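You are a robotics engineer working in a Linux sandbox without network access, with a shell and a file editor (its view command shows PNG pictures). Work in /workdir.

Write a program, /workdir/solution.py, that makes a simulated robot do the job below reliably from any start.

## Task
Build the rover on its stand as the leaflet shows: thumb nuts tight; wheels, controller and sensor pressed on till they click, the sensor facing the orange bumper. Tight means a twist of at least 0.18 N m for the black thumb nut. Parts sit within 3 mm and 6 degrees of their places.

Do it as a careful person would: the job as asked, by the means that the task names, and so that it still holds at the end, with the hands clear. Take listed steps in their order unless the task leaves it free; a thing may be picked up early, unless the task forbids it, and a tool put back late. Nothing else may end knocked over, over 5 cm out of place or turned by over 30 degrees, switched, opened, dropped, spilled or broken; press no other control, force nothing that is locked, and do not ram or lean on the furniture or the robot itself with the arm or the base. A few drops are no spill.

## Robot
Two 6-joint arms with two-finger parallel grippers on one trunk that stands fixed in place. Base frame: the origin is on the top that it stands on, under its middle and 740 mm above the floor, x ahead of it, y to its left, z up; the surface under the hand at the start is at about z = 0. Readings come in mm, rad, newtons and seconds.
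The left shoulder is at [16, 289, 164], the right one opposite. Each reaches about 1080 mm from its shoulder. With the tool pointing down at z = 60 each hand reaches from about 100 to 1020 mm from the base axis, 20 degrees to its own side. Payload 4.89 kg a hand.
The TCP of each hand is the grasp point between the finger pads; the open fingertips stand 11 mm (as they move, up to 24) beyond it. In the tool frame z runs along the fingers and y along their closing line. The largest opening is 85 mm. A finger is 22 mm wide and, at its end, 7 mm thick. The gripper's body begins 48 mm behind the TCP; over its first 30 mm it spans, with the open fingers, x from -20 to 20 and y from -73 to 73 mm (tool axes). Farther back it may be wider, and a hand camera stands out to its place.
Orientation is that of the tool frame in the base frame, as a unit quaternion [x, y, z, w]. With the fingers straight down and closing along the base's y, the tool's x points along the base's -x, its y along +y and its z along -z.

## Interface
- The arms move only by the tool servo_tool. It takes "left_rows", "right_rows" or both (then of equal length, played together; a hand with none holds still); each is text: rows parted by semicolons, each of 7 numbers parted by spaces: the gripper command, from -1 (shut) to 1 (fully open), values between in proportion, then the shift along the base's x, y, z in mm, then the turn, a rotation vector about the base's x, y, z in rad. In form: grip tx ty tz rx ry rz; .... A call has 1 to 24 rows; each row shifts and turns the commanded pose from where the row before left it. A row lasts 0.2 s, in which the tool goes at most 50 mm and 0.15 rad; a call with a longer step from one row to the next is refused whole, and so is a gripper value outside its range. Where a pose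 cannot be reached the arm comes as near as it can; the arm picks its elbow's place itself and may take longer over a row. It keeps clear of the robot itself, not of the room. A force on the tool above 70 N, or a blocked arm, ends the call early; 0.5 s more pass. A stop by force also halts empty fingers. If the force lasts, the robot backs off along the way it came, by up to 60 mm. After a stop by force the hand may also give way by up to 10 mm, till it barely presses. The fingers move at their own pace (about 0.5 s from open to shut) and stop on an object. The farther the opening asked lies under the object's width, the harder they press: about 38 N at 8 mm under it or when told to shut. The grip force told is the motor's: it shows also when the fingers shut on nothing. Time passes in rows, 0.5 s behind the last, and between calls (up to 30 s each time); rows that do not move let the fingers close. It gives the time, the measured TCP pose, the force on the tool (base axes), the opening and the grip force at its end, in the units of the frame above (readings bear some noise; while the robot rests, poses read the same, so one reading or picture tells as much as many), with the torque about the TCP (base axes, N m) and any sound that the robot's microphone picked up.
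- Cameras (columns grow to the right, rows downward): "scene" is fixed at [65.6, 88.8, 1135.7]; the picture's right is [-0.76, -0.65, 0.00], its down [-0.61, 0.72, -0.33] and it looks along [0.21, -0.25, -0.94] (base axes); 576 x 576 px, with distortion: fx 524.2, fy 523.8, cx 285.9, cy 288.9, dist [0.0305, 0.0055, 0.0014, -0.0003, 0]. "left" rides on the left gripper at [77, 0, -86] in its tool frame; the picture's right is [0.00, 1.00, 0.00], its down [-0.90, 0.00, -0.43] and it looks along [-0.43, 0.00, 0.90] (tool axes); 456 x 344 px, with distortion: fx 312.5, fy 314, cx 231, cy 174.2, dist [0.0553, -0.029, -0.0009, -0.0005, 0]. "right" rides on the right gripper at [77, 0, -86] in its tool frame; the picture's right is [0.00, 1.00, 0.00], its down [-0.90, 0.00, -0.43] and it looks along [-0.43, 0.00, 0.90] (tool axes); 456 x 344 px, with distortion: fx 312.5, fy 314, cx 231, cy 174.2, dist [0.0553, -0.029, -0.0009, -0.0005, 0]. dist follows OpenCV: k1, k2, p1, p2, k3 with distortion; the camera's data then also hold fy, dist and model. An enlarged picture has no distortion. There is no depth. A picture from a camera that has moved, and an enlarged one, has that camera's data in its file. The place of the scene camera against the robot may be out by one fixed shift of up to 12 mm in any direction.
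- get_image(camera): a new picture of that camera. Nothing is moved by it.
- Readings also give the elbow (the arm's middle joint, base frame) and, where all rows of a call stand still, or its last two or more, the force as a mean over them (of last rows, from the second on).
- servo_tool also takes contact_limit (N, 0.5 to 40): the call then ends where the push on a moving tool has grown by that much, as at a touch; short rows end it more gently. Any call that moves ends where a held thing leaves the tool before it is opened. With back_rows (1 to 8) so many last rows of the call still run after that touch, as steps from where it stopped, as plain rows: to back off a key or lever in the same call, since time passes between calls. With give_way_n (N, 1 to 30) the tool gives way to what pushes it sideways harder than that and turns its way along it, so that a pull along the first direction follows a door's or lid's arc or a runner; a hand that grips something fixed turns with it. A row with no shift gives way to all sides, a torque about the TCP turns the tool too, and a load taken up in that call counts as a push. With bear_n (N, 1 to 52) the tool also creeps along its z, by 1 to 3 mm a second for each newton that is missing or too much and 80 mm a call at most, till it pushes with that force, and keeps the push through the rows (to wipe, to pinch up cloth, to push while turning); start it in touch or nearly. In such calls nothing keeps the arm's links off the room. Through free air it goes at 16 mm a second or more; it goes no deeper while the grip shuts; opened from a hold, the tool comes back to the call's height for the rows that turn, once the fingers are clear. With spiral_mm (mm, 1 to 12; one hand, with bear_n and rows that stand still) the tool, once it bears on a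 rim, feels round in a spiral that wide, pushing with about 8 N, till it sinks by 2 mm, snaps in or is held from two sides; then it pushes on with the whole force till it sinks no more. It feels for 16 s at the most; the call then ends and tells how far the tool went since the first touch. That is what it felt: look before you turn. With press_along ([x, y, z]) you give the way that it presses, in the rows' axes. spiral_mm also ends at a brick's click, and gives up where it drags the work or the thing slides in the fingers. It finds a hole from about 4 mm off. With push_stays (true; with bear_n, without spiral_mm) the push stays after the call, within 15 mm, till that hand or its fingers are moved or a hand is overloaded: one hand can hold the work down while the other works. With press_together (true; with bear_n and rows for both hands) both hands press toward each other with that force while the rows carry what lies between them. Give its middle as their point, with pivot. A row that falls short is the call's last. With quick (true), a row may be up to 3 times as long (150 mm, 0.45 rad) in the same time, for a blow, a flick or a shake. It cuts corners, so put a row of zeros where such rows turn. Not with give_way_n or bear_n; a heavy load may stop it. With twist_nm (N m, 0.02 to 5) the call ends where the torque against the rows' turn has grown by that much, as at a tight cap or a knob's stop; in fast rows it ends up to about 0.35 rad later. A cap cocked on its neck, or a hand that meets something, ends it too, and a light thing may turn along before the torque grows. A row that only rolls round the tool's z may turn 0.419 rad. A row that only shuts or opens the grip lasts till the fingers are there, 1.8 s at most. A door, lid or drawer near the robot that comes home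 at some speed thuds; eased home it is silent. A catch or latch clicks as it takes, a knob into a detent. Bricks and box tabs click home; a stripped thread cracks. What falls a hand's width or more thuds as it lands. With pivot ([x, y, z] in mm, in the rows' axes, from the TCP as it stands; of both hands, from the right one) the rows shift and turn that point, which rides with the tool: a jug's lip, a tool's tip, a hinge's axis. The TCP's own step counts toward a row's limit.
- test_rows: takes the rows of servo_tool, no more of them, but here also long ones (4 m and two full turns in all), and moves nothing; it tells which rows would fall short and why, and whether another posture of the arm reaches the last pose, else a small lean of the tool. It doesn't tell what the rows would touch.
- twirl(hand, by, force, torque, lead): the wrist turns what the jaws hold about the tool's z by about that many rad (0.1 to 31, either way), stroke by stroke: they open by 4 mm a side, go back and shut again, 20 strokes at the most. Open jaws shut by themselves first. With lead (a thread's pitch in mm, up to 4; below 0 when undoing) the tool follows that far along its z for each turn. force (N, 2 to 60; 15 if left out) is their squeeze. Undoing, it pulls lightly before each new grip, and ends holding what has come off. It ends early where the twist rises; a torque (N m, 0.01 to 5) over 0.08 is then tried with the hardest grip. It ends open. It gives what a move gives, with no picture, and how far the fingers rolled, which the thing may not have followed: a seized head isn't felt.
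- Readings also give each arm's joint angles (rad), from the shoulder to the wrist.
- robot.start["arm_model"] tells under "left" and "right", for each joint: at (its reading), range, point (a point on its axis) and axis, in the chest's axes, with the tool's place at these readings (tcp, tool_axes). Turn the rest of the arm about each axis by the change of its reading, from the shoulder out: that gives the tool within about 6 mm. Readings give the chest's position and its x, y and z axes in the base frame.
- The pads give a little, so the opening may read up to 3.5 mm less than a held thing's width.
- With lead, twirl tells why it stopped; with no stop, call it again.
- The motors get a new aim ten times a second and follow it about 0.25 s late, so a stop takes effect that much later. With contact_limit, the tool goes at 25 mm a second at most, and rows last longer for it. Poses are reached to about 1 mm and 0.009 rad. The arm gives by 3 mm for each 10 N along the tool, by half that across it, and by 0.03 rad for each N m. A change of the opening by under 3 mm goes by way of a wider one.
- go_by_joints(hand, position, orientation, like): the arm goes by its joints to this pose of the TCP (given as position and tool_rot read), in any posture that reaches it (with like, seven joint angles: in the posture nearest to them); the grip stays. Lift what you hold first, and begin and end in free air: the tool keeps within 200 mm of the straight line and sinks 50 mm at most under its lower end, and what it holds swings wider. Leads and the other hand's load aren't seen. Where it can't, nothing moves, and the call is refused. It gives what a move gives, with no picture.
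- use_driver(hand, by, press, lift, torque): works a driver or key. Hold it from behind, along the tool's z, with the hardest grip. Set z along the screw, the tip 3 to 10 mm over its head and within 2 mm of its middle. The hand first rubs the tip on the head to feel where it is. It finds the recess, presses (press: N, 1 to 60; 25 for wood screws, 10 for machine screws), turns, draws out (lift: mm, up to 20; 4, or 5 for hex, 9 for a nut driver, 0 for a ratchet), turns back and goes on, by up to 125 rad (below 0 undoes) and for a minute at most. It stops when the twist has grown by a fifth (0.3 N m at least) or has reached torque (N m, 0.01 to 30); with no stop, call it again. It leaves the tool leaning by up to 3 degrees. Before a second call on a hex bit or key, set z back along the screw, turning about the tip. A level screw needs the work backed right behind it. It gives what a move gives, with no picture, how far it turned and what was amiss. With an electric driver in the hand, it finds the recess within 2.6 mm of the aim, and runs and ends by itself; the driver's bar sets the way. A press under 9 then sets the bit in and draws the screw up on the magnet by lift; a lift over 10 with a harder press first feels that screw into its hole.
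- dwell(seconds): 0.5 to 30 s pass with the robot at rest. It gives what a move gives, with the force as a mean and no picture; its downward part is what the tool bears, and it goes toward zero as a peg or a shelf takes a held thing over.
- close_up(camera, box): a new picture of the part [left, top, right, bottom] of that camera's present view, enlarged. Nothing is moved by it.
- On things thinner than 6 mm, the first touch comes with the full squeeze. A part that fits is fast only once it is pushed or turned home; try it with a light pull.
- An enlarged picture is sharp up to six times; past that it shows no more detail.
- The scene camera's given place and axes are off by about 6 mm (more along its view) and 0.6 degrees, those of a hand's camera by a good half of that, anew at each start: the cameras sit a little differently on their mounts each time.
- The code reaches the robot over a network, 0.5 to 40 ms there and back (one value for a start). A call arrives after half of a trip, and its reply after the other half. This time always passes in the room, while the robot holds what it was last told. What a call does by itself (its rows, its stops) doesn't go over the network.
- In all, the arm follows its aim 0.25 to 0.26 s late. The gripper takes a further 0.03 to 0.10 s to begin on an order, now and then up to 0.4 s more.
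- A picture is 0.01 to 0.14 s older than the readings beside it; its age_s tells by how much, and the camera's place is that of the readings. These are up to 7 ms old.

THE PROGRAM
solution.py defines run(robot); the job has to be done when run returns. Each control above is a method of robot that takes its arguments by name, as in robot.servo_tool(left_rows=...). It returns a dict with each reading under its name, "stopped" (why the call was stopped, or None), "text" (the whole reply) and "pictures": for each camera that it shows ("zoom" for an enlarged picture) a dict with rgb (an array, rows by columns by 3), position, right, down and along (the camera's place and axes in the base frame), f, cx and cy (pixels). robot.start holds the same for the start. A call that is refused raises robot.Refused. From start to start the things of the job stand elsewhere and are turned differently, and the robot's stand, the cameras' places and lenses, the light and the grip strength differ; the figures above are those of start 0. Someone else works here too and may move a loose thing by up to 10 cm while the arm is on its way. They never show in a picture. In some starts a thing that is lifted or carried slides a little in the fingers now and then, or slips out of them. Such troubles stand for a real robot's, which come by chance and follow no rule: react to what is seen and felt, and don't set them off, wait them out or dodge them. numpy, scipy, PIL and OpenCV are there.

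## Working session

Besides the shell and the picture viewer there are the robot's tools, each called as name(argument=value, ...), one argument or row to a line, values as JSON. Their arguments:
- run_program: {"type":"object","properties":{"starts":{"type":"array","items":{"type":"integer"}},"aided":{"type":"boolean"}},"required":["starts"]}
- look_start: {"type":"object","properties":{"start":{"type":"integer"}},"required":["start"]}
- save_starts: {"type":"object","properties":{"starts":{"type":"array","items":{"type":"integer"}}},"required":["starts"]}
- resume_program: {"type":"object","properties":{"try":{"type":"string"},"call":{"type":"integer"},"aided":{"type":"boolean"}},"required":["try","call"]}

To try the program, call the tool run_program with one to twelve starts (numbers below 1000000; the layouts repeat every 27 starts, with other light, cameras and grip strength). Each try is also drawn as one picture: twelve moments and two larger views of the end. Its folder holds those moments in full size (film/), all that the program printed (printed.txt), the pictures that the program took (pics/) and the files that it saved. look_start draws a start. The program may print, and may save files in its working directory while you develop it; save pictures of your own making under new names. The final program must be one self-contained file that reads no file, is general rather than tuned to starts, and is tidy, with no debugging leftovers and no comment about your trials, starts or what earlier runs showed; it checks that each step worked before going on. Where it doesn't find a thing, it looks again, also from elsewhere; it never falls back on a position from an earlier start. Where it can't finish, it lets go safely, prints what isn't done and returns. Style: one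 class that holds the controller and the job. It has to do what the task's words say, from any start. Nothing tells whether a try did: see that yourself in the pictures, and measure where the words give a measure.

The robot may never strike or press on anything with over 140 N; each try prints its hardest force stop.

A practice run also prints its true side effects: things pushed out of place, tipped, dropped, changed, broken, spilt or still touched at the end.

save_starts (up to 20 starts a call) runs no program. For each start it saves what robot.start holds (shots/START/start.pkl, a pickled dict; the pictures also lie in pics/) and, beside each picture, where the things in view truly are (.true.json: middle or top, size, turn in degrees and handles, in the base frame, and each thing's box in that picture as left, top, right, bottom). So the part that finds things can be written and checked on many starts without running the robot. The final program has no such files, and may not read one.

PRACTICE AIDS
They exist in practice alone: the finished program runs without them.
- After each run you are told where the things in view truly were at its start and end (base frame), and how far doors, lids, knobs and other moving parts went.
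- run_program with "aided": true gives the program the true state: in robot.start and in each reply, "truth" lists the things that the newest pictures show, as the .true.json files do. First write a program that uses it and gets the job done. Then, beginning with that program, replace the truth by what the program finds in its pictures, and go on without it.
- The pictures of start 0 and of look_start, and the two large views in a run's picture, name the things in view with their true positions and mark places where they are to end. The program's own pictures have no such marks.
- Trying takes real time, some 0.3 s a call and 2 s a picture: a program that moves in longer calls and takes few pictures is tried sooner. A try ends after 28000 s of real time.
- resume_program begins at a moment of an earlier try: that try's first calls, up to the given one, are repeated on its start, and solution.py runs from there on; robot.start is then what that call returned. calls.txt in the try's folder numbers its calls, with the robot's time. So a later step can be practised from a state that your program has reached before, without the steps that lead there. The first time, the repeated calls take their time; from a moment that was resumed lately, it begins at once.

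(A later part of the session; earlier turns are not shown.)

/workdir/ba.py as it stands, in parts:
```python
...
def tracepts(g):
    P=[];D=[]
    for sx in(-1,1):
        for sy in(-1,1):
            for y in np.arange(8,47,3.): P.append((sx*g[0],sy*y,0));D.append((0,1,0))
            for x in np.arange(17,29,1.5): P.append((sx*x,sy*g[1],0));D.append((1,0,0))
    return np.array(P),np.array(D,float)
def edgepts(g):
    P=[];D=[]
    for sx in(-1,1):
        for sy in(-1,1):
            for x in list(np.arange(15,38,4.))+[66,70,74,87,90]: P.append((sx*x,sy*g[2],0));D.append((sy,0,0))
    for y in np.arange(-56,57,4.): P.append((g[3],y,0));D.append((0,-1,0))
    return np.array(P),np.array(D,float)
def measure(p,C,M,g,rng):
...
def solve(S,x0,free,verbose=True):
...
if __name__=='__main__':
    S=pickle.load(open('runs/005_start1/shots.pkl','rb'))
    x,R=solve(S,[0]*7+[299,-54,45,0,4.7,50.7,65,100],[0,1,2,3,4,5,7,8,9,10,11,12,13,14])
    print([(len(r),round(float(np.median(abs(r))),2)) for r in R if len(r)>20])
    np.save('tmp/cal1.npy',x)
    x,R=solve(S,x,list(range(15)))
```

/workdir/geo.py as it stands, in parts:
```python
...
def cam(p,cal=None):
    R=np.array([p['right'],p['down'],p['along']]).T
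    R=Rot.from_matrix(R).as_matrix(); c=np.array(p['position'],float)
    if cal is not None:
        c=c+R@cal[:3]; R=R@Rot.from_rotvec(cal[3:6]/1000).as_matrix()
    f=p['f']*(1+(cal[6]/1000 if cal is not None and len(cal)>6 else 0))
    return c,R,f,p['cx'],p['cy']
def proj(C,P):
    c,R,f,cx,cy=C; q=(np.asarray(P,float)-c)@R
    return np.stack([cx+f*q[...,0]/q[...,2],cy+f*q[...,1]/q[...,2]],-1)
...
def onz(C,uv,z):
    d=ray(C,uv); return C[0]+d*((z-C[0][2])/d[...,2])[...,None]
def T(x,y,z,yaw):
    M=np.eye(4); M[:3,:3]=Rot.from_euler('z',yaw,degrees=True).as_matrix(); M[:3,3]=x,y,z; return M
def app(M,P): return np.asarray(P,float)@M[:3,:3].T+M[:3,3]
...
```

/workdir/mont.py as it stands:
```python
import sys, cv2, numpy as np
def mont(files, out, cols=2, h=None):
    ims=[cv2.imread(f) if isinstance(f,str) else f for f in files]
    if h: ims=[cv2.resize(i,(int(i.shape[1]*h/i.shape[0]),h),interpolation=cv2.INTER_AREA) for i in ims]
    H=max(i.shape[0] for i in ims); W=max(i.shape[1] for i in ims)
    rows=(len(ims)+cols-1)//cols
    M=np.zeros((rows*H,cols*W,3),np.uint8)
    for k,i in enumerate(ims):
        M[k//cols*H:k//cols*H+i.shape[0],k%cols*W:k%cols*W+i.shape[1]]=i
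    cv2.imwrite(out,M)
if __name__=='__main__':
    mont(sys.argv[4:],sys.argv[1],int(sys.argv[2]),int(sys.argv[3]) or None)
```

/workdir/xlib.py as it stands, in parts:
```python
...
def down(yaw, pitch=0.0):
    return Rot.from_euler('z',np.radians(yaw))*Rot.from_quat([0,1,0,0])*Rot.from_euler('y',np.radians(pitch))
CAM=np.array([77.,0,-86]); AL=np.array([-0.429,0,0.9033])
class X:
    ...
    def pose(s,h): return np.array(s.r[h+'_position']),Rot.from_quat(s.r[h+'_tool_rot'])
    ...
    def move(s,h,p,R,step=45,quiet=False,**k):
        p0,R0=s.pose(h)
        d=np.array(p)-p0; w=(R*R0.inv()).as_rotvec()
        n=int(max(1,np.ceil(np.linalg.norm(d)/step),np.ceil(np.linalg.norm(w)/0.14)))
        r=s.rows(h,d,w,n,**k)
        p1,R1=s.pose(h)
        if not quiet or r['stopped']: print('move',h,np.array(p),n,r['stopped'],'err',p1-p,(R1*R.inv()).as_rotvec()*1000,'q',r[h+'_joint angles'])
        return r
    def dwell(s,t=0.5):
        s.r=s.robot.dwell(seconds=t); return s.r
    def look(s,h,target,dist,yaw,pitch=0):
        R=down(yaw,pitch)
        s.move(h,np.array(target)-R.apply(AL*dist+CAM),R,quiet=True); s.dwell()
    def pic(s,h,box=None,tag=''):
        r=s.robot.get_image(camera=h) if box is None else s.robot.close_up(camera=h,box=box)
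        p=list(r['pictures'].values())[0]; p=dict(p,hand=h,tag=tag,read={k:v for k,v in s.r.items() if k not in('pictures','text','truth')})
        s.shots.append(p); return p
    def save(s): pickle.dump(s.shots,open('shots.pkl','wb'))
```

```bash
cd /workdir && python3 - <<'E'
from ba import *
S=pickle.load(open('runs/005_start1/shots.pkl','rb'))
x=np.load('tmp/cal1.npy'); x[11:]=4.7,50.6,65,100
x,R=solve(S,x,[0,1,2,3,4,5,7,8,9,10,11,12])
np.save('tmp/cal1.npy',x)
M=T(*x[7:11])
for k,p in enumerate(S):
    C=cam(p,x[:7]); o=measure(p,C,M,x[11:],1.2)
    PP=[app(M,tracepts(x[11:])[0]),app(M,edgepts(x[11:])[0])]
    n=np.concatenate([n[ok] for ok,uv,n,sc in o]); 
    if len(n)<25: continue
    r=np.concatenate([((uv[ok]-proj(C,W[ok]))*n[ok]).sum(1) for W,(ok,uv,n,sc) in zip(PP,o)])
    f=least_squares(lambda d:n@d-r,[0,0],loss='cauchy',f_scale=0.3)
    print(k,p['tag'],len(r),'px',f.x,'mm',f.x/o[0][3],'rest',np.median(abs(f.fun/o[0][3])).round(3),p['position'],np.round(np.array(p['along'])*1000,1),p['f'],p['cx'],p['cy'])
E
```

```text
[  0.82  -0.88   4.11  -1.49   9.37  -3.66   0.   299.2  -50.43  43.68   0.27   4.7   50.56  65.   100.  ] 3293 0.11404277359187347
[  0.81  -0.95   4.1   -1.72   9.4   -4.2    0.   299.21 -50.43  43.67   0.3    4.7   50.57  65.   100.  ] 3303 0.10968929197047081
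[  0.88  -1.04   4.15  -1.95   9.1   -3.56   0.   299.2  -50.43  43.63   0.26   4.7   50.58  65.   100.  ] 3276 0.1069897034328306
[  0.91  -1.09   4.17  -2.09   8.97  -2.98   0.   299.18 -50.44  43.59   0.22   4.7   50.59  65.   100.  ] 3208 0.10483294626280729
0 0 0 149 px [-0.4  -0.34] mm [-0.34 -0.28] rest 0.037 [187.6 -31.  286.6] [ 429.    -0.7 -903.4] 319.0 230.6 175.2
3  65 px [-0.46 -0.3 ] mm [-0.13 -0.08] rest 0.02 [187.6 -31.  286.6] [ 429.    -0.6 -903.4] 948.4 452.8 193.4
4  47 px [-0.51 -0.32] mm [-0.14 -0.09] rest 0.018 [187.6 -31.  286.6] [ 429.    -0.6 -903.4] 945.9 21.1 193.3
5  43 px [-0.44 -0.2 ] mm [-0.16 -0.08] rest 0.027 [187.6 -31.  286.6] [ 429.    -0.6 -903.4] 716.4 230.1 -47.4
6 0 -25 128 px [ 0.2  -0.11] mm [ 0.17 -0.09] rest 0.071 [ 98.7 -31.2 216.8] [ 768.8   -1.1 -639.5] 319.0 230.6 175.2
9  59 px [1.41 0.49] mm [0.39 0.14] rest 0.034 [ 98.7 -31.2 216.8] [ 768.8   -1.1 -639.5] 948.4 452.8 193.4
10  46 px [0.94 0.32] mm [0.26 0.09] rest 0.02 [ 98.7 -31.2 216.8] [ 768.8   -1.1 -639.5] 945.9 21.1 193.3
11  28 px [ 0.54 -0.06] mm [ 0.2  -0.02] rest 0.044 [ 98.7 -31.2 216.8] [ 768.8   -1.1 -639.5] 716.4 230.1 -47.4
12 60 0 131 px [-0.1  -0.07] mm [-0.08 -0.06] rest 0.057 [ 245.  -126.4  285.4] [ 211.1  377.1 -901.9] 319.0 230.6 175.2
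15  54 px [0.3  0.36] mm [0.08 0.1 ] rest 0.011 [ 245.  -126.4  285.4] [ 211.1  377.1 -901.9] 948.4 452.8 193.4
16  41 px [0.29 0.39] mm [0.08 0.11] rest 0.013 [ 245.  -126.4  285.4] [ 211.1  377.1 -901.9] 945.9 21.1 193.3
17  28 px [0.12 0.14] mm [0.04 0.05] rest 0.016 [ 245.  -126.4  285.4] [ 211.1  377.1 -901.9] 716.4 230.1 -47.4
18 120 0 135 px [-0.08 -0.19] mm [-0.07 -0.15] rest 0.031 [ 354.2 -127.8  284.1] [-215.1  377.  -900.9] 319.0 230.6 175.2
21  53 px [0.33 0.19] mm [0.09 0.05] rest 0.03 [ 354.2 -127.8  284.1] [-215.1  377.  -900.9] 948.4 452.8 193.4
22  38 px [0.31 0.24] mm [0.08 0.06] rest 0.017 [ 354.2 -127.8  284.1] [-215.1  377.  -900.9] 945.9 21.1 193.3
24 120 -25 115 px [-0.25 -0.14] mm [-0.19 -0.11] rest 0.044 [ 398.4 -203.9  216.7] [-380.7  665.7 -641.8] 319.0 230.6 175.2
27  53 px [-0.21  0.33] mm [-0.06  0.09] rest 0.023 [ 398.4 -203.9  216.7] [-380.7  665.7 -641.9] 948.4 452.8 193.4
28  52 px [-0.28  0.32] mm [-0.07  0.09] rest 0.032 [ 398.4 -203.9  216.7] [-380.7  665.7 -641.9] 945.9 21.1 193.3
30 40 0 147 px [-0.09 -0.17] mm [-0.07 -0.12] rest 0.065 [224.7 -93.9 256.1] [ 329.6  283.6 -900.5] 319.0 230.6 175.2
33  49 px [0.67 0.33] mm [0.16 0.08] rest 0.01 [224.7 -93.9 256.1] [ 329.6  283.6 -900.5] 948.4 452.8 193.4
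34  47 px [0.11 0.03] mm [0.03 0.01] rest 0.013 [224.7 -93.9 256.1] [ 329.6  283.6 -900.5] 945.9 21.1 193.3
35  31 px [ 0.02 -0.11] mm [ 0.01 -0.04] rest 0.024 [224.7 -93.9 256.1] [ 329.6  283.6 -900.5] 716.4 230.1 -47.4
36 -40 0 130 px [-0.13 -0.11] mm [-0.11 -0.09] rest 0.055 [215.3  42.1 285.8] [ 323.4 -279.8 -904. ] 319.0 230.6 175.2
39  54 px [0.24 0.44] mm [0.07 0.13] rest 0.014 [215.3  42.1 285.8] [ 323.4 -279.8 -904. ] 948.4 452.8 193.4
40  34 px [0.41 0.29] mm [0.12 0.08] rest 0.007 [215.3  42.1 285.8] [ 323.4 -279.8 -904. ] 945.9 21.1 193.3
41  69 px [0.12 0.17] mm [0.05 0.06] rest 0.017 [215.3  42.1 285.8] [ 323.4 -279.8 -904. ] 716.4 230.1 -47.4
42 -100 0 129 px [-0.11 -0.11] mm [-0.1  -0.09] rest 0.044 [318.5  79.3 284.3] [ -71.8 -426.2 -901.8] 319.0 230.6 175.2
45  27 px [0.44 0.18] mm [0.13 0.05] rest 0.01 [318.5  79.3 284.3] [ -71.8 -426.2 -901.8] 948.4 452.8 193.4
46  61 px [0.43 0.08] mm [0.12 0.02] rest 0.015 [318.5  79.3 284.3] [ -71.8 -426.2 -901.8] 945.9 21.1 193.3
47  56 px [0.23 0.17] mm [0.09 0.06] rest 0.018 [318.5  79.3 284.3] [ -71.8 -426.2 -901.8] 716.4 230.1 -47.4
48 -160 0 122 px [-0.4  -0.07] mm [-0.34 -0.06] rest 0.06 [404.9   7.2 284.2] [-408.2 -145.7 -901.2] 319.0 230.6 175.2
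51  45 px [-0.36  0.4 ] mm [-0.1   0.11] rest 0.018 [404.9   7.2 284.2] [-408.2 -145.7 -901.2] 948.4 452.8 193.4
52  63 px [-0.57  0.34] mm [-0.16  0.1 ] rest 0.016 [404.9   7.2 284.2] [-408.2 -145.7 -901.2] 945.9 21.1 193.3
54 -160 -20 90 px [-0.11  0.16] mm [-0.1   0.13] rest 0.054 [473.8  32.4 232.4] [-665.8 -246.9 -704.2] 319.0 230.6 175.2
57  32 px [0.74 1.2 ] mm [0.21 0.34] rest 0.018 [473.8  32.4 232.4] [-665.8 -247.  -704.2] 948.4 452.8 193.4
58  59 px [0.34 1.02] mm [0.1  0.29] rest 0.02 [473.8  32.4 232.4] [-665.8 -247.  -704.2] 945.9 21.1 193.3
60 -90 20 148 px [ 0.08 -0.  ] mm [ 0.07 -0.  ] rest 0.051 [299.4  -3.9 309.2] [  -5.3  -98.7 -995.1] 319.0 230.6 175.2
63  37 px [0.76 0.23] mm [0.21 0.07] rest 0.027 [299.4  -3.9 309.2] [  -5.3  -98.7 -995.1] 948.4 452.8 193.4
64  55 px [0.97 0.4 ] mm [0.27 0.11] rest 0.041 [299.4  -3.9 309.2] [  -5.3  -98.7 -995.1] 945.9 21.1 193.3
65  60 px [0.57 0.5 ] mm [0.21 0.19] rest 0.022 [299.4  -3.9 309.2] [  -5.3  -98.7 -995.1] 716.4 230.1 -47.4
66 0 25 139 px [-0.07 -0.18] mm [-0.06 -0.15] rest 0.1 [297.3 -30.9 309.8] [    5.7    -2.  -1000. ] 319.0 230.6 175.2
69  64 px [0.49 0.04] mm [0.14 0.01] rest 0.042 [297.3 -30.9 309.8] [    5.7    -2.  -1000. ] 948.4 452.8 193.4
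70  48 px [0.07 0.31] mm [0.02 0.09] rest 0.058 [297.3 -30.9 309.8] [    5.7    -2.  -1000. ] 945.9 21.1 193.3
71  53 px [0.14 0.12] mm [0.05 0.04] rest 0.032 [297.3 -30.9 309.8] [    5.7    -2.  -1000. ] 716.4 230.1 -47.4
```

```bash
cd /workdir && sed -i "s/return c,R,f,p\['cx'\],p\['cy'\]/return c,R,f,p['cx']-0.5,p['cy']-0.5/" geo.py && python3 - <<'E'
from ba import *
S=pickle.load(open('runs/005_start1/shots.pkl','rb'))
x=np.load('tmp/cal1.npy'); x[11:]=4.7,50.6,65,100
x,R=solve(S,x,[0,1,2,3,4,5,7,8,9,10,11,12])
np.save('tmp/cal1.npy',x)
C=[cam(S[i],x[:7]) for i in (0,60,66)]
print(onz(C[0],(337,191),20),onz(C[0],(302,277),14),onz(C[0],(32,182),18))
E
cat >> xlib.py <<'E'
    def zoom(s,h,target,size,tag=''):
        p,R=s.pose(h); c=p+R.apply(CAM); Rc=R.as_matrix()@np.array([[0,1,0],[-0.9033,0,-0.429],[-0.429,0,0.9033]]).T
        q=(np.array(target)-c)@Rc; u=231+312.5*q[0]/q[2]; v=174+314*q[1]/q[2]; r=max(29,size/2*313/q[2])
        b=[int(max(0,u-r*1.32)),int(max(0,v-r)),int(min(456,u+r*1.32)),int(min(344,v+r))]
        return s.pic(h,b,tag)
E
cat > solution.py <<'E'
import sys,os
sys.path.insert(0,'/workdir')
from xlib import *
def run(robot):
    x=X(robot)
    x.move('right',[330,-560,330],down(-50))
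    h='left'
    x.move(h,[300,0,200],down(0))
    things={'sensor':([327,72,10],70),'ctrl':([434,62,8],70),'batt':([330,139,10],90),'spacer':([394,168,12],45),'motor':([211,140,11],90),'wheel':([210,227,34],90),'wheel2':([202,286,34],90),'nut':([324,-213,9],45),'deck':([508,-318,20],240),'rack':([206,256,20],170)}
    def views(names,centre,lst):
        for yaw,pitch,dist in lst:
            R=down(yaw,pitch); p=np.array(centre)-R.apply(AL*dist+CAM)
            p0,R0=x.pose(h)
            t=robot.test_rows(left_rows='1 '+' '.join('%.4f'%v for v in np.r_[p-p0,(R*R0.inv()).as_rotvec()]))['text']
            if 'short' in t: print(names,yaw,pitch,t[:150]); continue
            x.look(h,centre,dist,yaw,pitch)
            for n in names: x.zoom(h,*things[n],tag=n)
    views(['sensor','ctrl','batt','spacer'],[365,105,10],[(0,25,270),(0,-20,300),(80,-25,320),(20,0,270),(-60,-30,330),(-130,-10,290),(-70,10,270)])
    views(['motor','wheel','wheel2','rack'],[215,215,20],[(-90,25,280),(-150,-15,300),(-90,0,300),(0,25,280),(90,-30,330),(40,15,300)])
    views(['nut','deck'],[440,-270,10],[(0,25,400),(0,-15,380),(-80,-20,400),(0,10,400),(70,-10,400)])
    # surroundings
    for p,yaw,pitch in (([420,100,400],-100,-25),([420,0,400],-170,-30),([420,100,400],-90,0),([400,100,400],0,-25),([400,250,400],80,-25),([400,200,330],0,-25),([400,-50,330],0,-45)):
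        x.move(h,p,down(yaw,pitch),quiet=True); x.dwell(); x.pic(h,[0,0,456,344],'room')
    x.zoom(h,[750,330,450],300,'sign') if 0 else None
    x.move(h,[400,250,400],down(0,-60),quiet=True); x.dwell(); x.pic(h,[0,0,456,344],'room')
    x.save()
E
```

```text
[  0.77  -0.92   4.15  -0.67   8.56  -3.41   0.   299.19 -50.43  43.69   0.26   4.7   50.55  65.   100.  ] 3272 0.10279097124720343
[  0.77  -0.98   4.12  -0.86   8.58  -3.77   0.   299.2  -50.44  43.68   0.28   4.7   50.56  65.   100.  ] 3307 0.09992265374143676
[  0.88  -1.03   4.13  -1.05   8.12  -2.89   0.   299.18 -50.44  43.66   0.23   4.7   50.57  65.   100.  ] 3277 0.09284748506535158
[  0.91  -1.08   4.16  -1.17   7.98  -2.3    0.   299.17 -50.45  43.63   0.19   4.7   50.58  65.   100.  ] 3209 0.08968250928356154
[329.99  72.15  20.  ] [440.85  51.97  14.  ] [ 322.33 -211.08   18.  ]
```

run_program(
  starts=[1],
)

```text
start 1: the program ran to its end; ended at 86 s after 130 calls; force stops 0; side effects: none; picture: runs/006_start1/film.png
truly, at the start (base frame, mm): yellow gear motor middle [173.0, 81.0, 11.0], turned -3.0 degrees; yellow gear motor middle [211.0, 140.0, 11.0], turned 164.0 degrees; yellow gear motor middle [262.0, -163.0, 11.0], turned 9.0 degrees; yellow gear motor middle [245.0, -278.0, 11.0], turned -147.0 degrees; blue battery pack middle [330.0, 139.0, 10.0], turned 89.0 degrees; wooden deck middle [508.0, -318.0, 26.0], turned -123.0 degrees; white spacer middle [394.0, 168.0, 12.0], turned -91.0 degrees; white spacer middle [179.0, -248.0, 12.0], turned -116.0 degrees; white spacer middle [97.0, 227.0, 12.0], turned -120.0 degrees; white spacer middle [312.0, 305.0, 12.0], turned -150.0 degrees; rover wheel middle [210.0, 227.0, 34.0], turned 8.0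 degrees; rover wheel middle [202.0, 286.0, 34.0], turned -172.0 degrees; rover wheel middle [299.0, -387.0, 34.0], turned -29.0 degrees; rover wheel middle [270.0, -440.0, 34.0], turned 151.0 degrees; black thumb nut middle [324.0, -213.0, 9.0], turned -93.0 degrees; black thumb nut middle [162.0, -19.0, 9.0], turned 10.0 degrees
truly, at the end (base frame, mm): yellow gear motor middle [173.0, 81.0, 11.0], turned -3.0 degrees; yellow gear motor middle [211.0, 140.0, 11.0], turned 164.0 degrees; yellow gear motor middle [262.0, -163.0, 11.0], turned 9.0 degrees; blue battery pack middle [330.0, 139.0, 10.0], turned 89.0 degrees; wooden deck middle [508.0, -318.0, 26.0], turned -123.0 degrees; white spacer middle [394.0, 168.0, 12.0], turned -91.0 degrees; white spacer middle [97.0, 227.0, 12.0], turned -120.0 degrees; white spacer middle [312.0, 305.0, 12.0], turned -150.0 degrees; rover wheel middle [210.0, 227.0, 34.0], turned 8.0 degrees; rover wheel middle [202.0, 286.0, 34.0], turned -172.0 degrees; rover wheel middle [299.0, -387.0, 34.0], turned -29.0 degrees; rover wheel middle [270.0, -440.0, 34.0], turned 151.0 degrees; black thumb nut middle [324.0, -213.0, 9.0], turned -93.0 degrees; black thumb nut middle [162.0, -19.0, 9.0], turned 10.0 degrees; black thumb nut middle [176.0, -133.0, 9.0], turned 122.0 degrees; black thumb nut middle [452.0, -77.0, 9.0], turned -28.0 degrees
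move right [ 330 -560  330] 9 None err [-0.1  3.5 -0.3] [ 1.09 -7.13  1.71] q [-0.932, -0.545, 0.0, 2.002, 1.463, 1.566, -0.061]
move left [300   0 200] 8 None err [-0.3 -0.5 -0.1] [ 4. -2.  0.] q [0.775, 0.005, 0.0, 1.95, 1.953, 1.576, 0.775]
['nut', 'deck'] 0 25 left hand would fall short: row 1 (row 1: joint 3 at its end (1 is at the shoulder); short by 28.0 mm and 0.035 rad; no clear posture reaches the last
['nut', 'deck'] 0 -15 left hand would fall short: row 1 (row 1: the arm would meet the other arm; short by 33.0 mm and 0.052 rad; no clear posture reaches the last pose fro
['nut', 'deck'] 70 -10 left hand would fall short: row 1 (row 1: joint 3 at its end (1 is at the shoulder); short by 63.0 mm and 0.559 rad; no clear posture reaches the last
```

```bash
cd /workdir && python3 - <<'E'
from geo import *
S=pickle.load(open('runs/006_start1/shots.pkl','rb'))
print([(i,p['tag']) for i,p in enumerate(S)])
mont([p['rgb'][:,:,::-1] for p in S if p['tag']=='room'],'tmp/a.png',4)
I=[p['rgb'][:,:,::-1] for p in S if p['tag'] in('motor','wheel','wheel2','rack')]
mont(I[:20],'tmp/b.png',4,260)
E
```

```text
[(0, 'sensor'), (1, 'ctrl'), (2, 'batt'), (3, 'spacer'), (4, 'sensor'), (5, 'ctrl'), (6, 'batt'), (7, 'spacer'), (8, 'sensor'), (9, 'ctrl'), (10, 'batt'), (11, 'spacer'), (12, 'sensor'), (13, 'ctrl'), (14, 'batt'), (15, 'spacer'), (16, 'sensor'), (17, 'ctrl'), (18, 'batt'), (19, 'spacer'), (20, 'sensor'), (21, 'ctrl'), (22, 'batt'), (23, 'spacer'), (24, 'sensor'), (25, 'ctrl'), (26, 'batt'), (27, 'spacer'), (28, 'motor'), (29, 'wheel'), (30, 'wheel2'), (31, 'rack'), (32, 'motor'), (33, 'wheel'), (34, 'wheel2'), (35, 'rack'), (36, 'motor'), (37, 'wheel'), (38, 'wheel2'), (39, 'rack'), (40, 'motor'), (41, 'wheel'), (42, 'wheel2'), (43, 'rack'), (44, 'motor'), (45, 'wheel'),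 (46, 'wheel2'), (47, 'rack'), (48, 'motor'), (49, 'wheel'), (50, 'wheel2'), (51, 'rack'), (52, 'nut'), (53, 'deck'), (54, 'nut'), (55, 'deck'), (56, 'room'), (57, 'room'), (58, 'room'), (59, 'room'), (60, 'room'), (61, 'room'), (62, 'room'), (63, 'room')]
```

View /workdir/tmp/a.png

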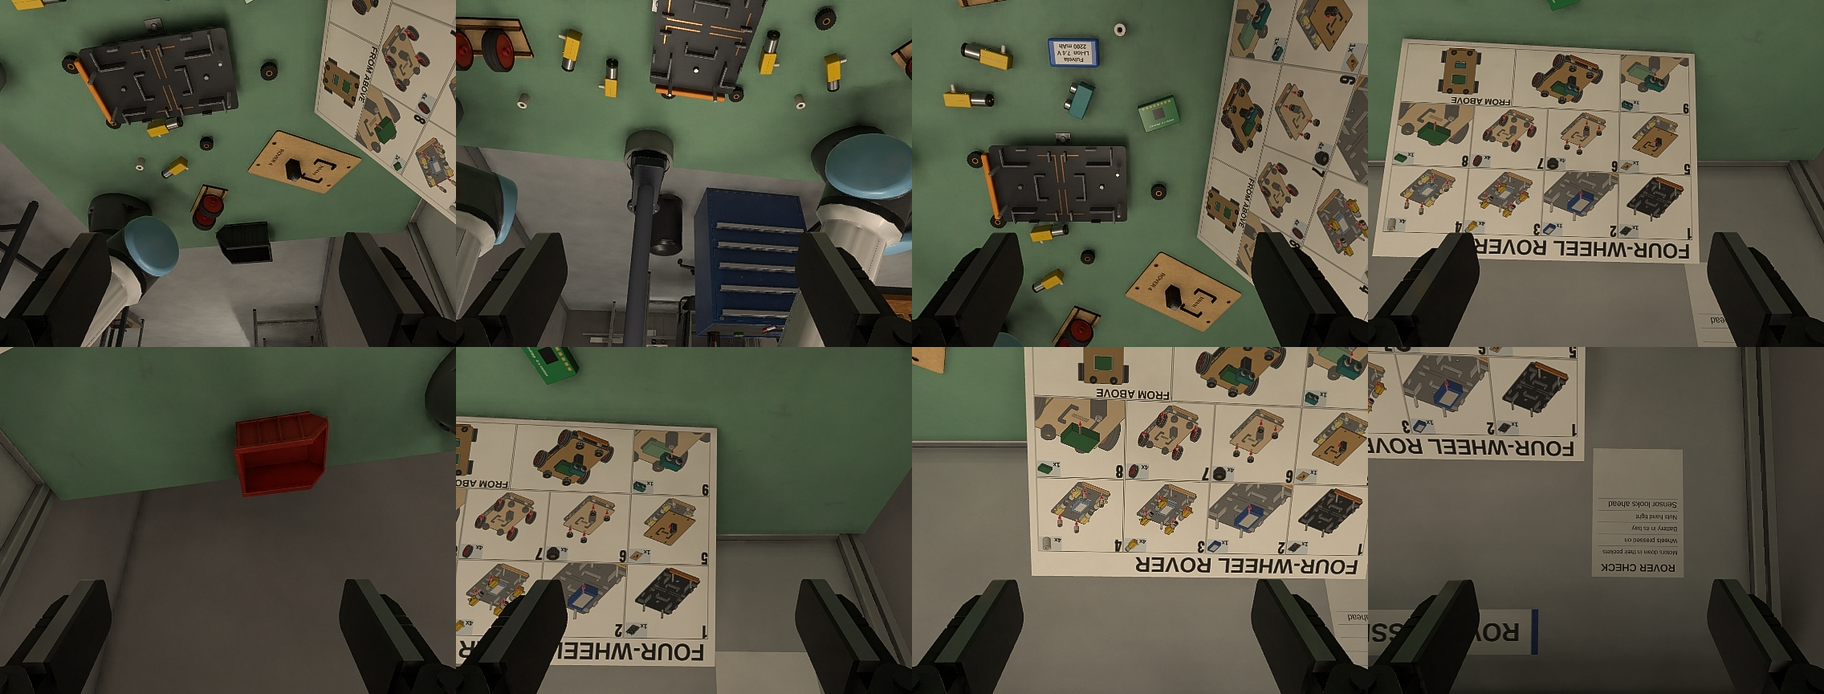

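View /workdir/tmp/b.png

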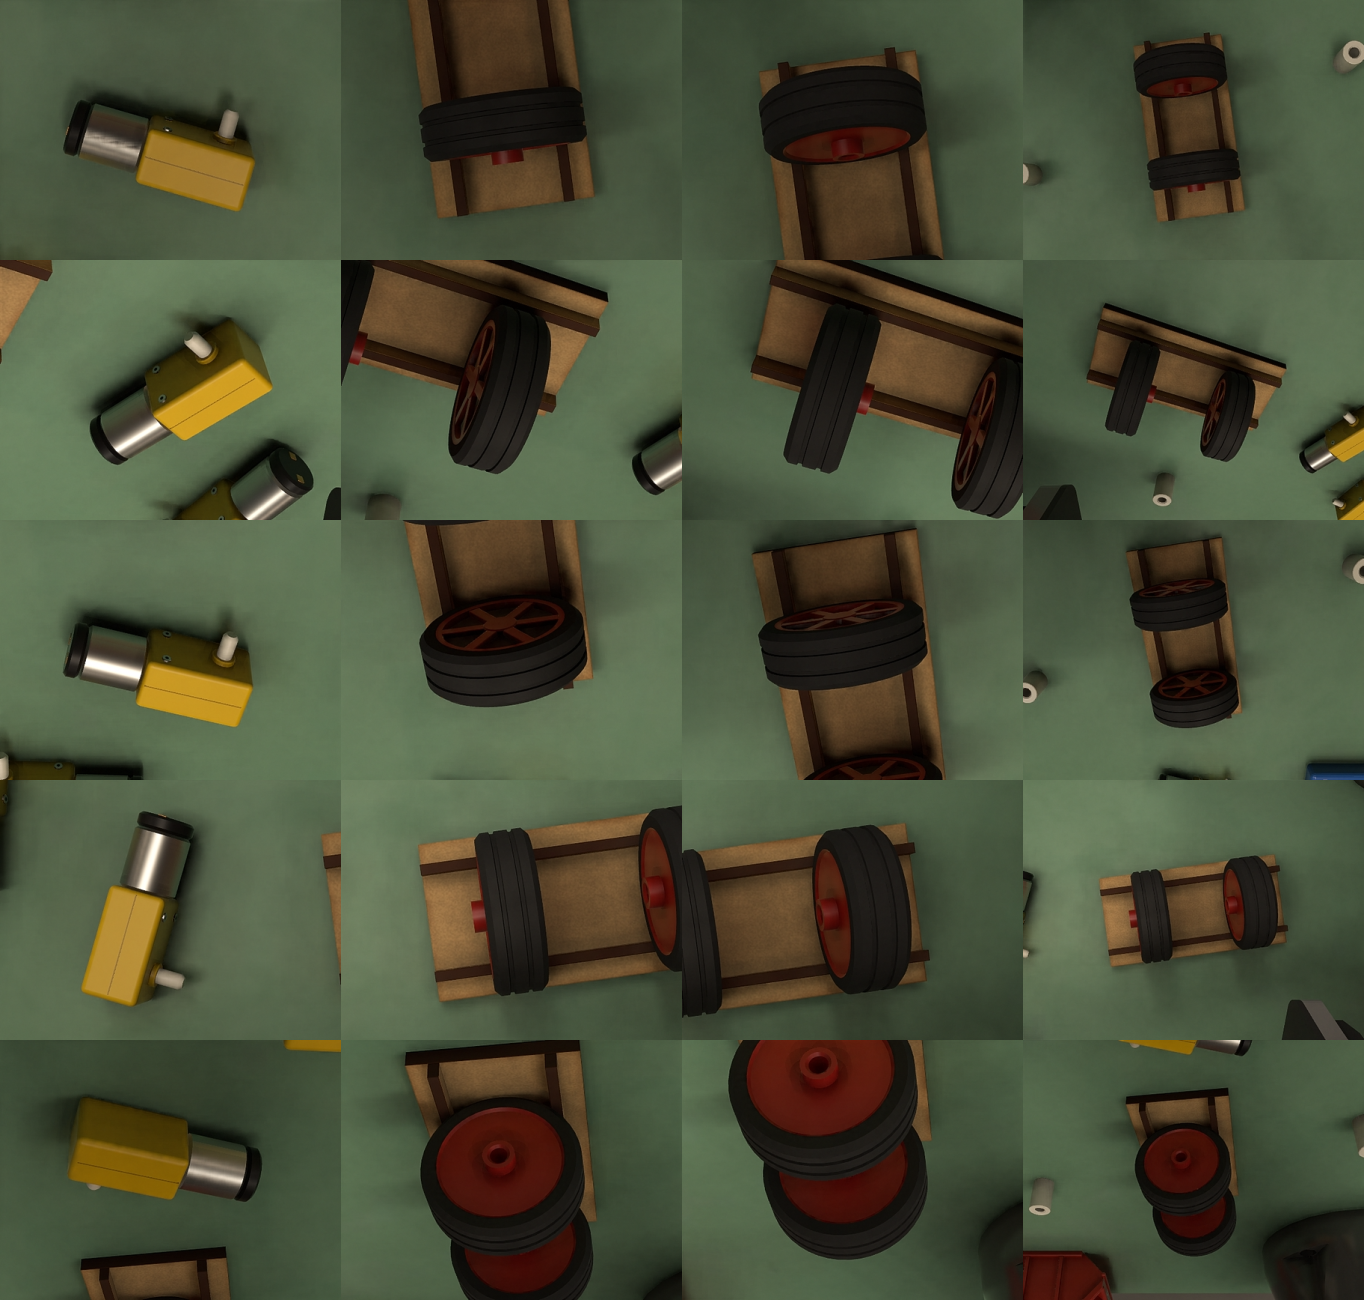

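```bash
cd /workdir && python3 - <<'E'
from geo import *
S=pickle.load(open('runs/006_start1/shots.pkl','rb'))
mont([S[i]['rgb'][:,:,::-1] for i in (0,4,8,20,1,5,9,17,2,6,10,18,3,7,11,52,54,53,55,27)],'tmp/b.png',4,260)
E
```

```text
(no output)
```

View /workdir/tmp/b.png

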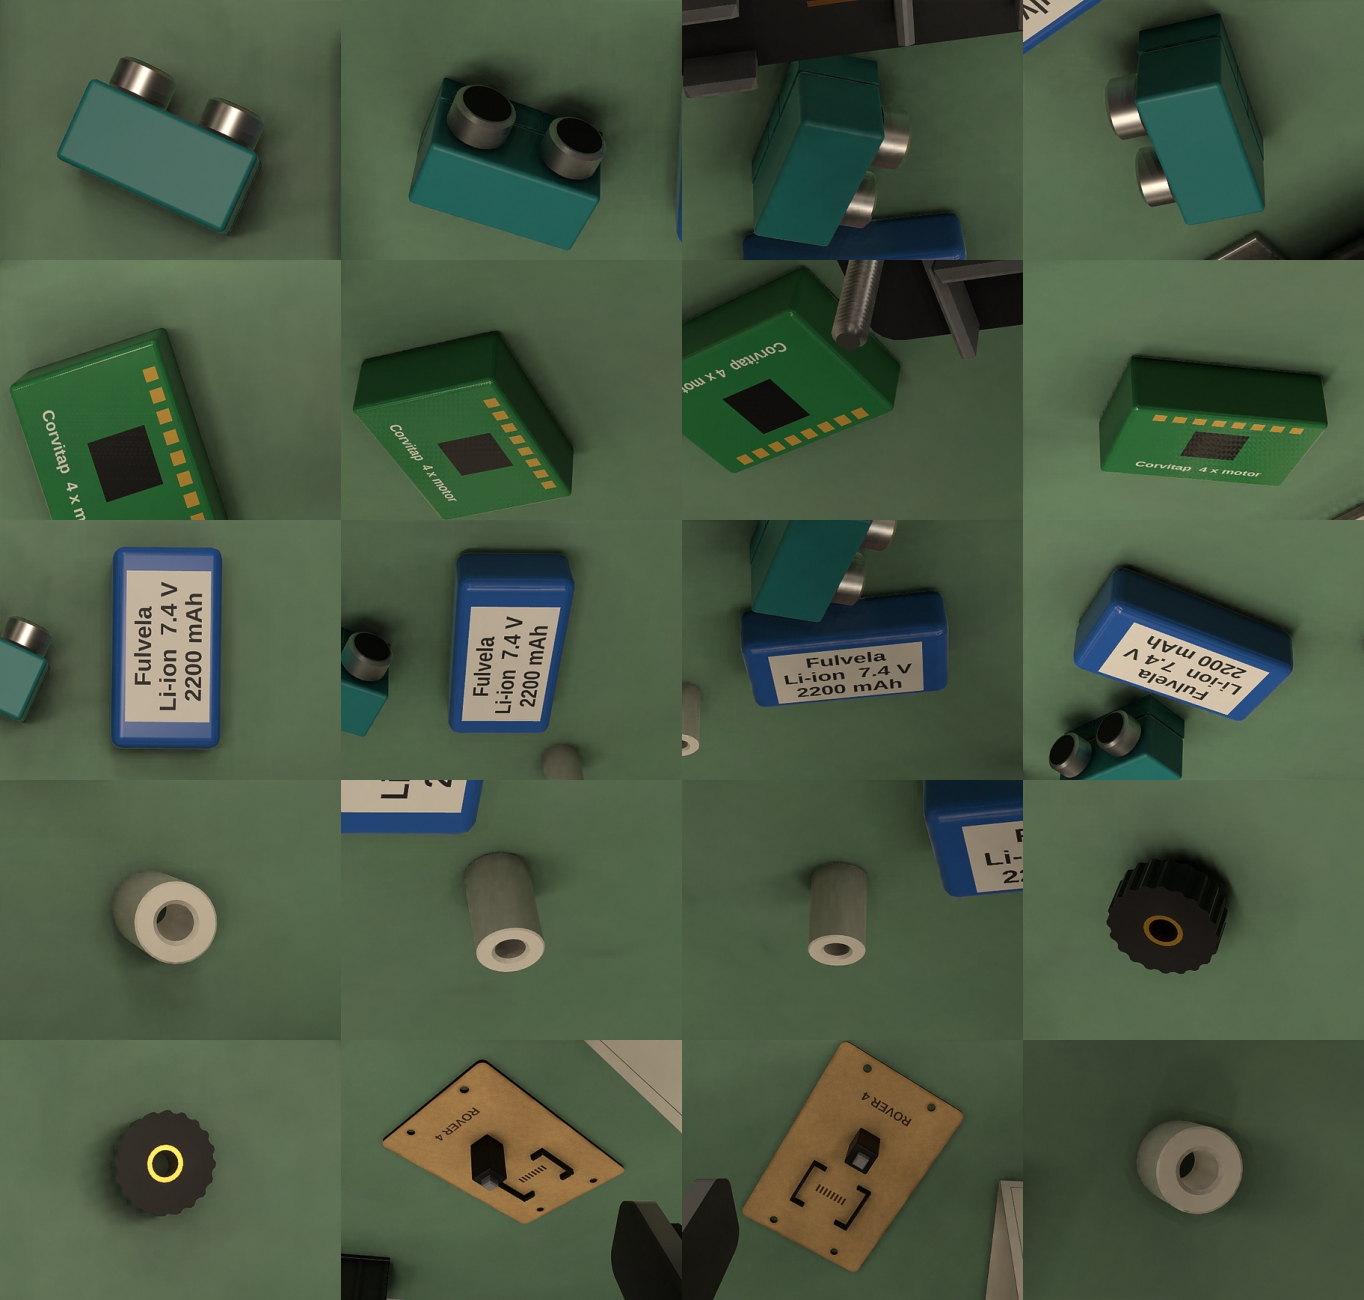

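```bash
cd /workdir && python3 - <<'E'
from geo import *
S=pickle.load(open('runs/006_start1/shots.pkl','rb'))
o=[];w=[]
for p in S:
    r=p['read']; R=Rot.from_quat(r['left_tool_rot']); c,Rc,*_=cam(p)
    o.append(np.r_[R.inv().apply(c-r['left_position']),Rc.T@(c-r['left_position'])]); w.append(R.as_matrix().T@Rc)
o=np.array(o);print(o.mean(0),o.std(0)); np.set_printoptions(precision=4); print(np.mean(w,0),np.std(w,0))
E
cat > solution.py <<'E'
import sys,os
sys.path.insert(0,'/workdir')
from xlib import *
def run(robot):
    x=X(robot)
    x.move('right',[330,-560,330],down(-50))
    h='left'
    x.move(h,[300,0,200],down(0)); x.dwell()
    rng=np.random.default_rng(0)
    def step(d,n=1,still=0):
        p0=x.pose(h)[0]
        rows=['1 '+' '.join('%.4f'%v for v in np.array(d)/n)+' 0 0 0']*n+['1 0 0 0 0 0 0']*still
        x.r=robot.servo_tool(left_rows=';'.join(rows)); p1=x.pose(h)[0]
        return p1-p0
    for mode,(n,still) in enumerate(((1,0),(1,3),(4,2))):
        for t in range(5):
            goal=np.array([300,0,200.])+rng.uniform(-25,25,3)
            out=[]
            for it in range(5):
                step(goal-x.pose(h)[0],n+(it==0),still); out.append(x.pose(h)[0]-goal)
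            print(mode,*out)
    print('slow descents')
    for k in range(3):
        p0=x.pose(h)[0]; o=[]
        for i in range(6): step([0,0,-4],4,0); o.append(x.pose(h)[0]-p0)
        print(*o)
        print(step([0,0,24],2,2))
    for k in range(3):
        p0=x.pose(h)[0]
        x.rows(h,np.array([0,0,-24.]),np.zeros(3),12,contact_limit=5); print('guard',x.pose(h)[0]-p0,x.r['time_s'])
        print(step([0,0,24],2,2),x.r['time_s'])
    o=[];p0=x.pose(h)[0]
    for i in range(12): step([0.2,0,0]); o.append(x.pose(h)[0]-p0); x.pic(h,[200,100,276,158],'fine')
    print(*o)
    o=[];p0=x.pose(h)[0]
    for i in range(12): step([0,0.2,0]); o.append(x.pose(h)[0]-p0); x.pic(h,[200,100,276,158],'fine')
    print(*o)
    x.save()
E
```

```text
[  76.98   -0.25  -85.91   -0.29  -32.57 -110.66] [0.47 0.38 0.27 0.4  0.49 0.33]
[[ 0.     -0.9029 -0.4299]
 [ 1.      0.0002 -0.0004]
 [ 0.0005 -0.4299  0.9029]] [[0.0009 0.0006 0.0012]
 [0.     0.0012 0.0012]
 [0.0014 0.0012 0.0006]]
```

run_program(
  starts=[1],
  aided=true,
)

```text
start 1: the program ran to its end; ended at 162 s after 153 calls; force stops 0; side effects: none; picture: runs/007_start1/film.png
truly, at the start (base frame, mm): yellow gear motor middle [173.0, 81.0, 11.0], turned -3.0 degrees; yellow gear motor middle [211.0, 140.0, 11.0], turned 164.0 degrees; yellow gear motor middle [262.0, -163.0, 11.0], turned 9.0 degrees; yellow gear motor middle [245.0, -278.0, 11.0], turned -147.0 degrees; blue battery pack middle [330.0, 139.0, 10.0], turned 89.0 degrees; wooden deck middle [508.0, -318.0, 26.0], turned -123.0 degrees; white spacer middle [394.0, 168.0, 12.0], turned -91.0 degrees; white spacer middle [179.0, -248.0, 12.0], turned -116.0 degrees; white spacer middle [97.0, 227.0, 12.0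], turned -120.0 degrees; white spacer middle [312.0, 305.0, 12.0], turned -150.0 degrees; rover wheel middle [210.0, 227.0, 34.0], turned 8.0 degrees; rover wheel middle [202.0, 286.0, 34.0], turned -172.0 degrees; rover wheel middle [299.0, -387.0, 34.0], turned -29.0 degrees; rover wheel middle [270.0, -440.0, 34.0], turned 151.0 degrees; black thumb nut middle [324.0, -213.0, 9.0], turned -93.0 degrees; black thumb nut middle [162.0, -19.0, 9.0], turned 10.0 degrees
truly, at the end (base frame, mm): yellow gear motor middle [173.0, 81.0, 11.0], turned -3.0 degrees; yellow gear motor middle [211.0, 140.0, 11.0], turned 164.0 degrees; yellow gear motor middle [262.0, -163.0, 11.0], turned 9.0 degrees; blue battery pack middle [330.0, 139.0, 10.0], turned 89.0 degrees; wooden deck middle [508.0, -318.0, 26.0], turned -123.0 degrees; white spacer middle [97.0, 227.0, 12.0], turned -120.0 degrees; white spacer middle [312.0, 305.0, 12.0], turned -150.0 degrees; rover wheel middle [210.0, 227.0, 34.0], turned 8.0 degrees; rover wheel middle [202.0, 286.0, 34.0], turned -172.0 degrees; rover wheel middle [299.0, -387.0, 34.0], turned -29.0 degrees; rover wheel middle [270.0, -440.0, 34.0], turned 151.0 degrees; black thumb nut middle [324.0, -213.0, 9.0], turned -93.0 degrees; black thumb nut middle [162.0, -19.0, 9.0], turned 10.0 degrees; black thumb nut middle [176.0, -133.0, 9.0], turned 122.0 degrees; black thumb nut middle [452.0, -77.0, 9.0], turned -28.0 degrees; green controller middle [449.0, 53.0, 9.0], turned 18.0 degrees
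 q [0.775, 0.005, 0.0, 1.95, 1.953, 1.576, 0.775]
0 [-0.15  0.61 -0.55] [-0.25 -0.29 -0.45] [-0.15  0.81  0.35] [ 0.15 -0.49  0.45] [-0.15 -0.09 -0.95]
0 [-1.03 -0.96  0.56] [0.07 0.04 0.36] [ 0.07 -0.06  0.36] [ 0.07 -0.06  0.36] [0.27 0.94 0.36]
0 [-0.13  0.53 -1.68] [-0.13 -0.27  0.62] [ 0.17 -0.47 -0.88] [ 0.17 -0.17  0.52] [0.17 0.83 0.22]
0 [ 0.25 -0.09 -0.54] [ 0.05 -0.09 -0.24] [-0.05 -0.29  0.76] [ 0.05  0.01 -0.34] [ 0.05 -0.39  0.76]
0 [-0.97  2.02 -0.28] [-0.27 -0.48 -0.58] [ 0.73 -0.58  0.62] [-0.07  0.72  0.62] [-0.27 -0.48 -0.18]
1 [ 1.72 -1.26 -0.37] [-0.88  0.04  0.33] [ 0.22  0.04 -0.07] [ 0.22  0.04 -0.07] [0.12 0.94 0.13]
1 [ 0.41 -0.73 -0.42] [-0.59  0.37 -0.42] [-0.29  0.57  0.48] [ 0.31 -0.23 -0.32] [ 0.21 -0.23 -0.32]
1 [ 0.39  0.47 -0.36] [-0.51 -0.53  0.54] [-0.51 -0.53  0.54] [0.19 0.37 0.74] [ 0.29  0.17 -0.96]
1 [-0.77 -0.18 -0.26] [ 0.23  0.62 -0.06] [-0.07 -0.48  0.74] [ 0.13 -0.48 -0.16] [ 0.13  0.62 -0.16]
1 [-0.84  0.52  2.38] [ 0.36  0.52 -1.22] [ 0.26 -0.58  0.18] [-0.64 -0.78 -0.02] [ 0.46  0.32 -0.12]
2 [-0.42 -0.45 -1.05] [0.68 0.15 0.25] [-0.22  0.25  0.35] [ 0.48  0.25 -0.55] [-0.32 -0.25 -0.05]
2 [-0.57 -0.57 -0.31] [ 0.63 -0.57  0.69] [-0.37  0.43 -0.21] [0.63 0.13 0.39] [-0.27 -0.67  0.29]
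2 [-0.89  0.93 -1.2 ] [0.21 0.13 1.  ] [ 0.01  0.13 -0.2 ] [0.11 0.13 0.7 ] [ 0.21 -0.27 -0.2 ]
2 [ 0.01 -0.48  0.31] [ 0.01  0.42 -0.39] [ 0.01 -0.48 -0.39] [0.21 0.62 0.51] [ 0.41  0.42 -0.69]
2 [-1.02 -0.6   0.12] [ 0.18 -0.8   0.12] [0.18 1.   0.52] [ 0.08 -0.1  -0.38] [ 0.48 -0.8   0.32]
slow descents
[ 1.2  0.3 -3.9] [ 0.2  1.2 -8.1] [  0.2   0.4 -12.3] [ -0.7   0.7 -16.2] [ -0.6   0.6 -19.4] [ -0.6  -0.4 -23.9]
[ 0.4  1.1 23.5]
[-0.3 -0.3 -3.7] [ 0.  -0.5 -7.6] [  0.1   0.4 -11.2] [  0.6  -0.3 -16. ] [ -0.3  -0.3 -19.5] [  0.   -0.1 -23.1]
[-0.1 -0.4 23.6]
[ 0.   0.5 -3.8] [ 0.1  0.2 -8.1] [  0.2   0.3 -11.7] [  1.1   0.2 -16.2] [ -0.2  -0.8 -19.9] [  0.    0.  -23.6]
[ 0.5  1.1 23.4]
guard [  0.   -0.7 -23.3] 133.9
[-0.6  1.  23.5] 135.2
guard [  0.3  -1.2 -24. ] 138.2
[-0.6  0.1 24.7] 139.5
guard [  0.7  -0.5 -24.6] 142.4
[ 0.2  0.4 23.9] 143.8
[0. 0. 0.] [ 0.7  0.1 -0.2] [ 0.7  0.1 -0.2] [ 0.7  0.1 -0.2] [ 0.7  0.1 -0.2] [ 0.7  0.1 -0.2] [ 2.1  0.1 -0.2] [ 2.1  0.1 -0.2] [ 2.1  0.1 -0.2] [ 2.1  0.1 -0.2] [ 2.1  0.1 -0.2] [ 2.1  0.1 -0.2]
[ 0.9  0.8 -0.1] [0.9 0.8 0. ] [0.9 0.8 0. ] [0.8 1.9 1. ] [0.9 1.9 0.9] [0.9 1.9 0.9] [0.  2.1 1.1] [0.  2.1 1.1] [ 0.1  1.9 -0.3] [ 0.1  1.9 -0.2] [ 0.1  1.9 -0.2] [ 0.1  1.9 -0.2]
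```

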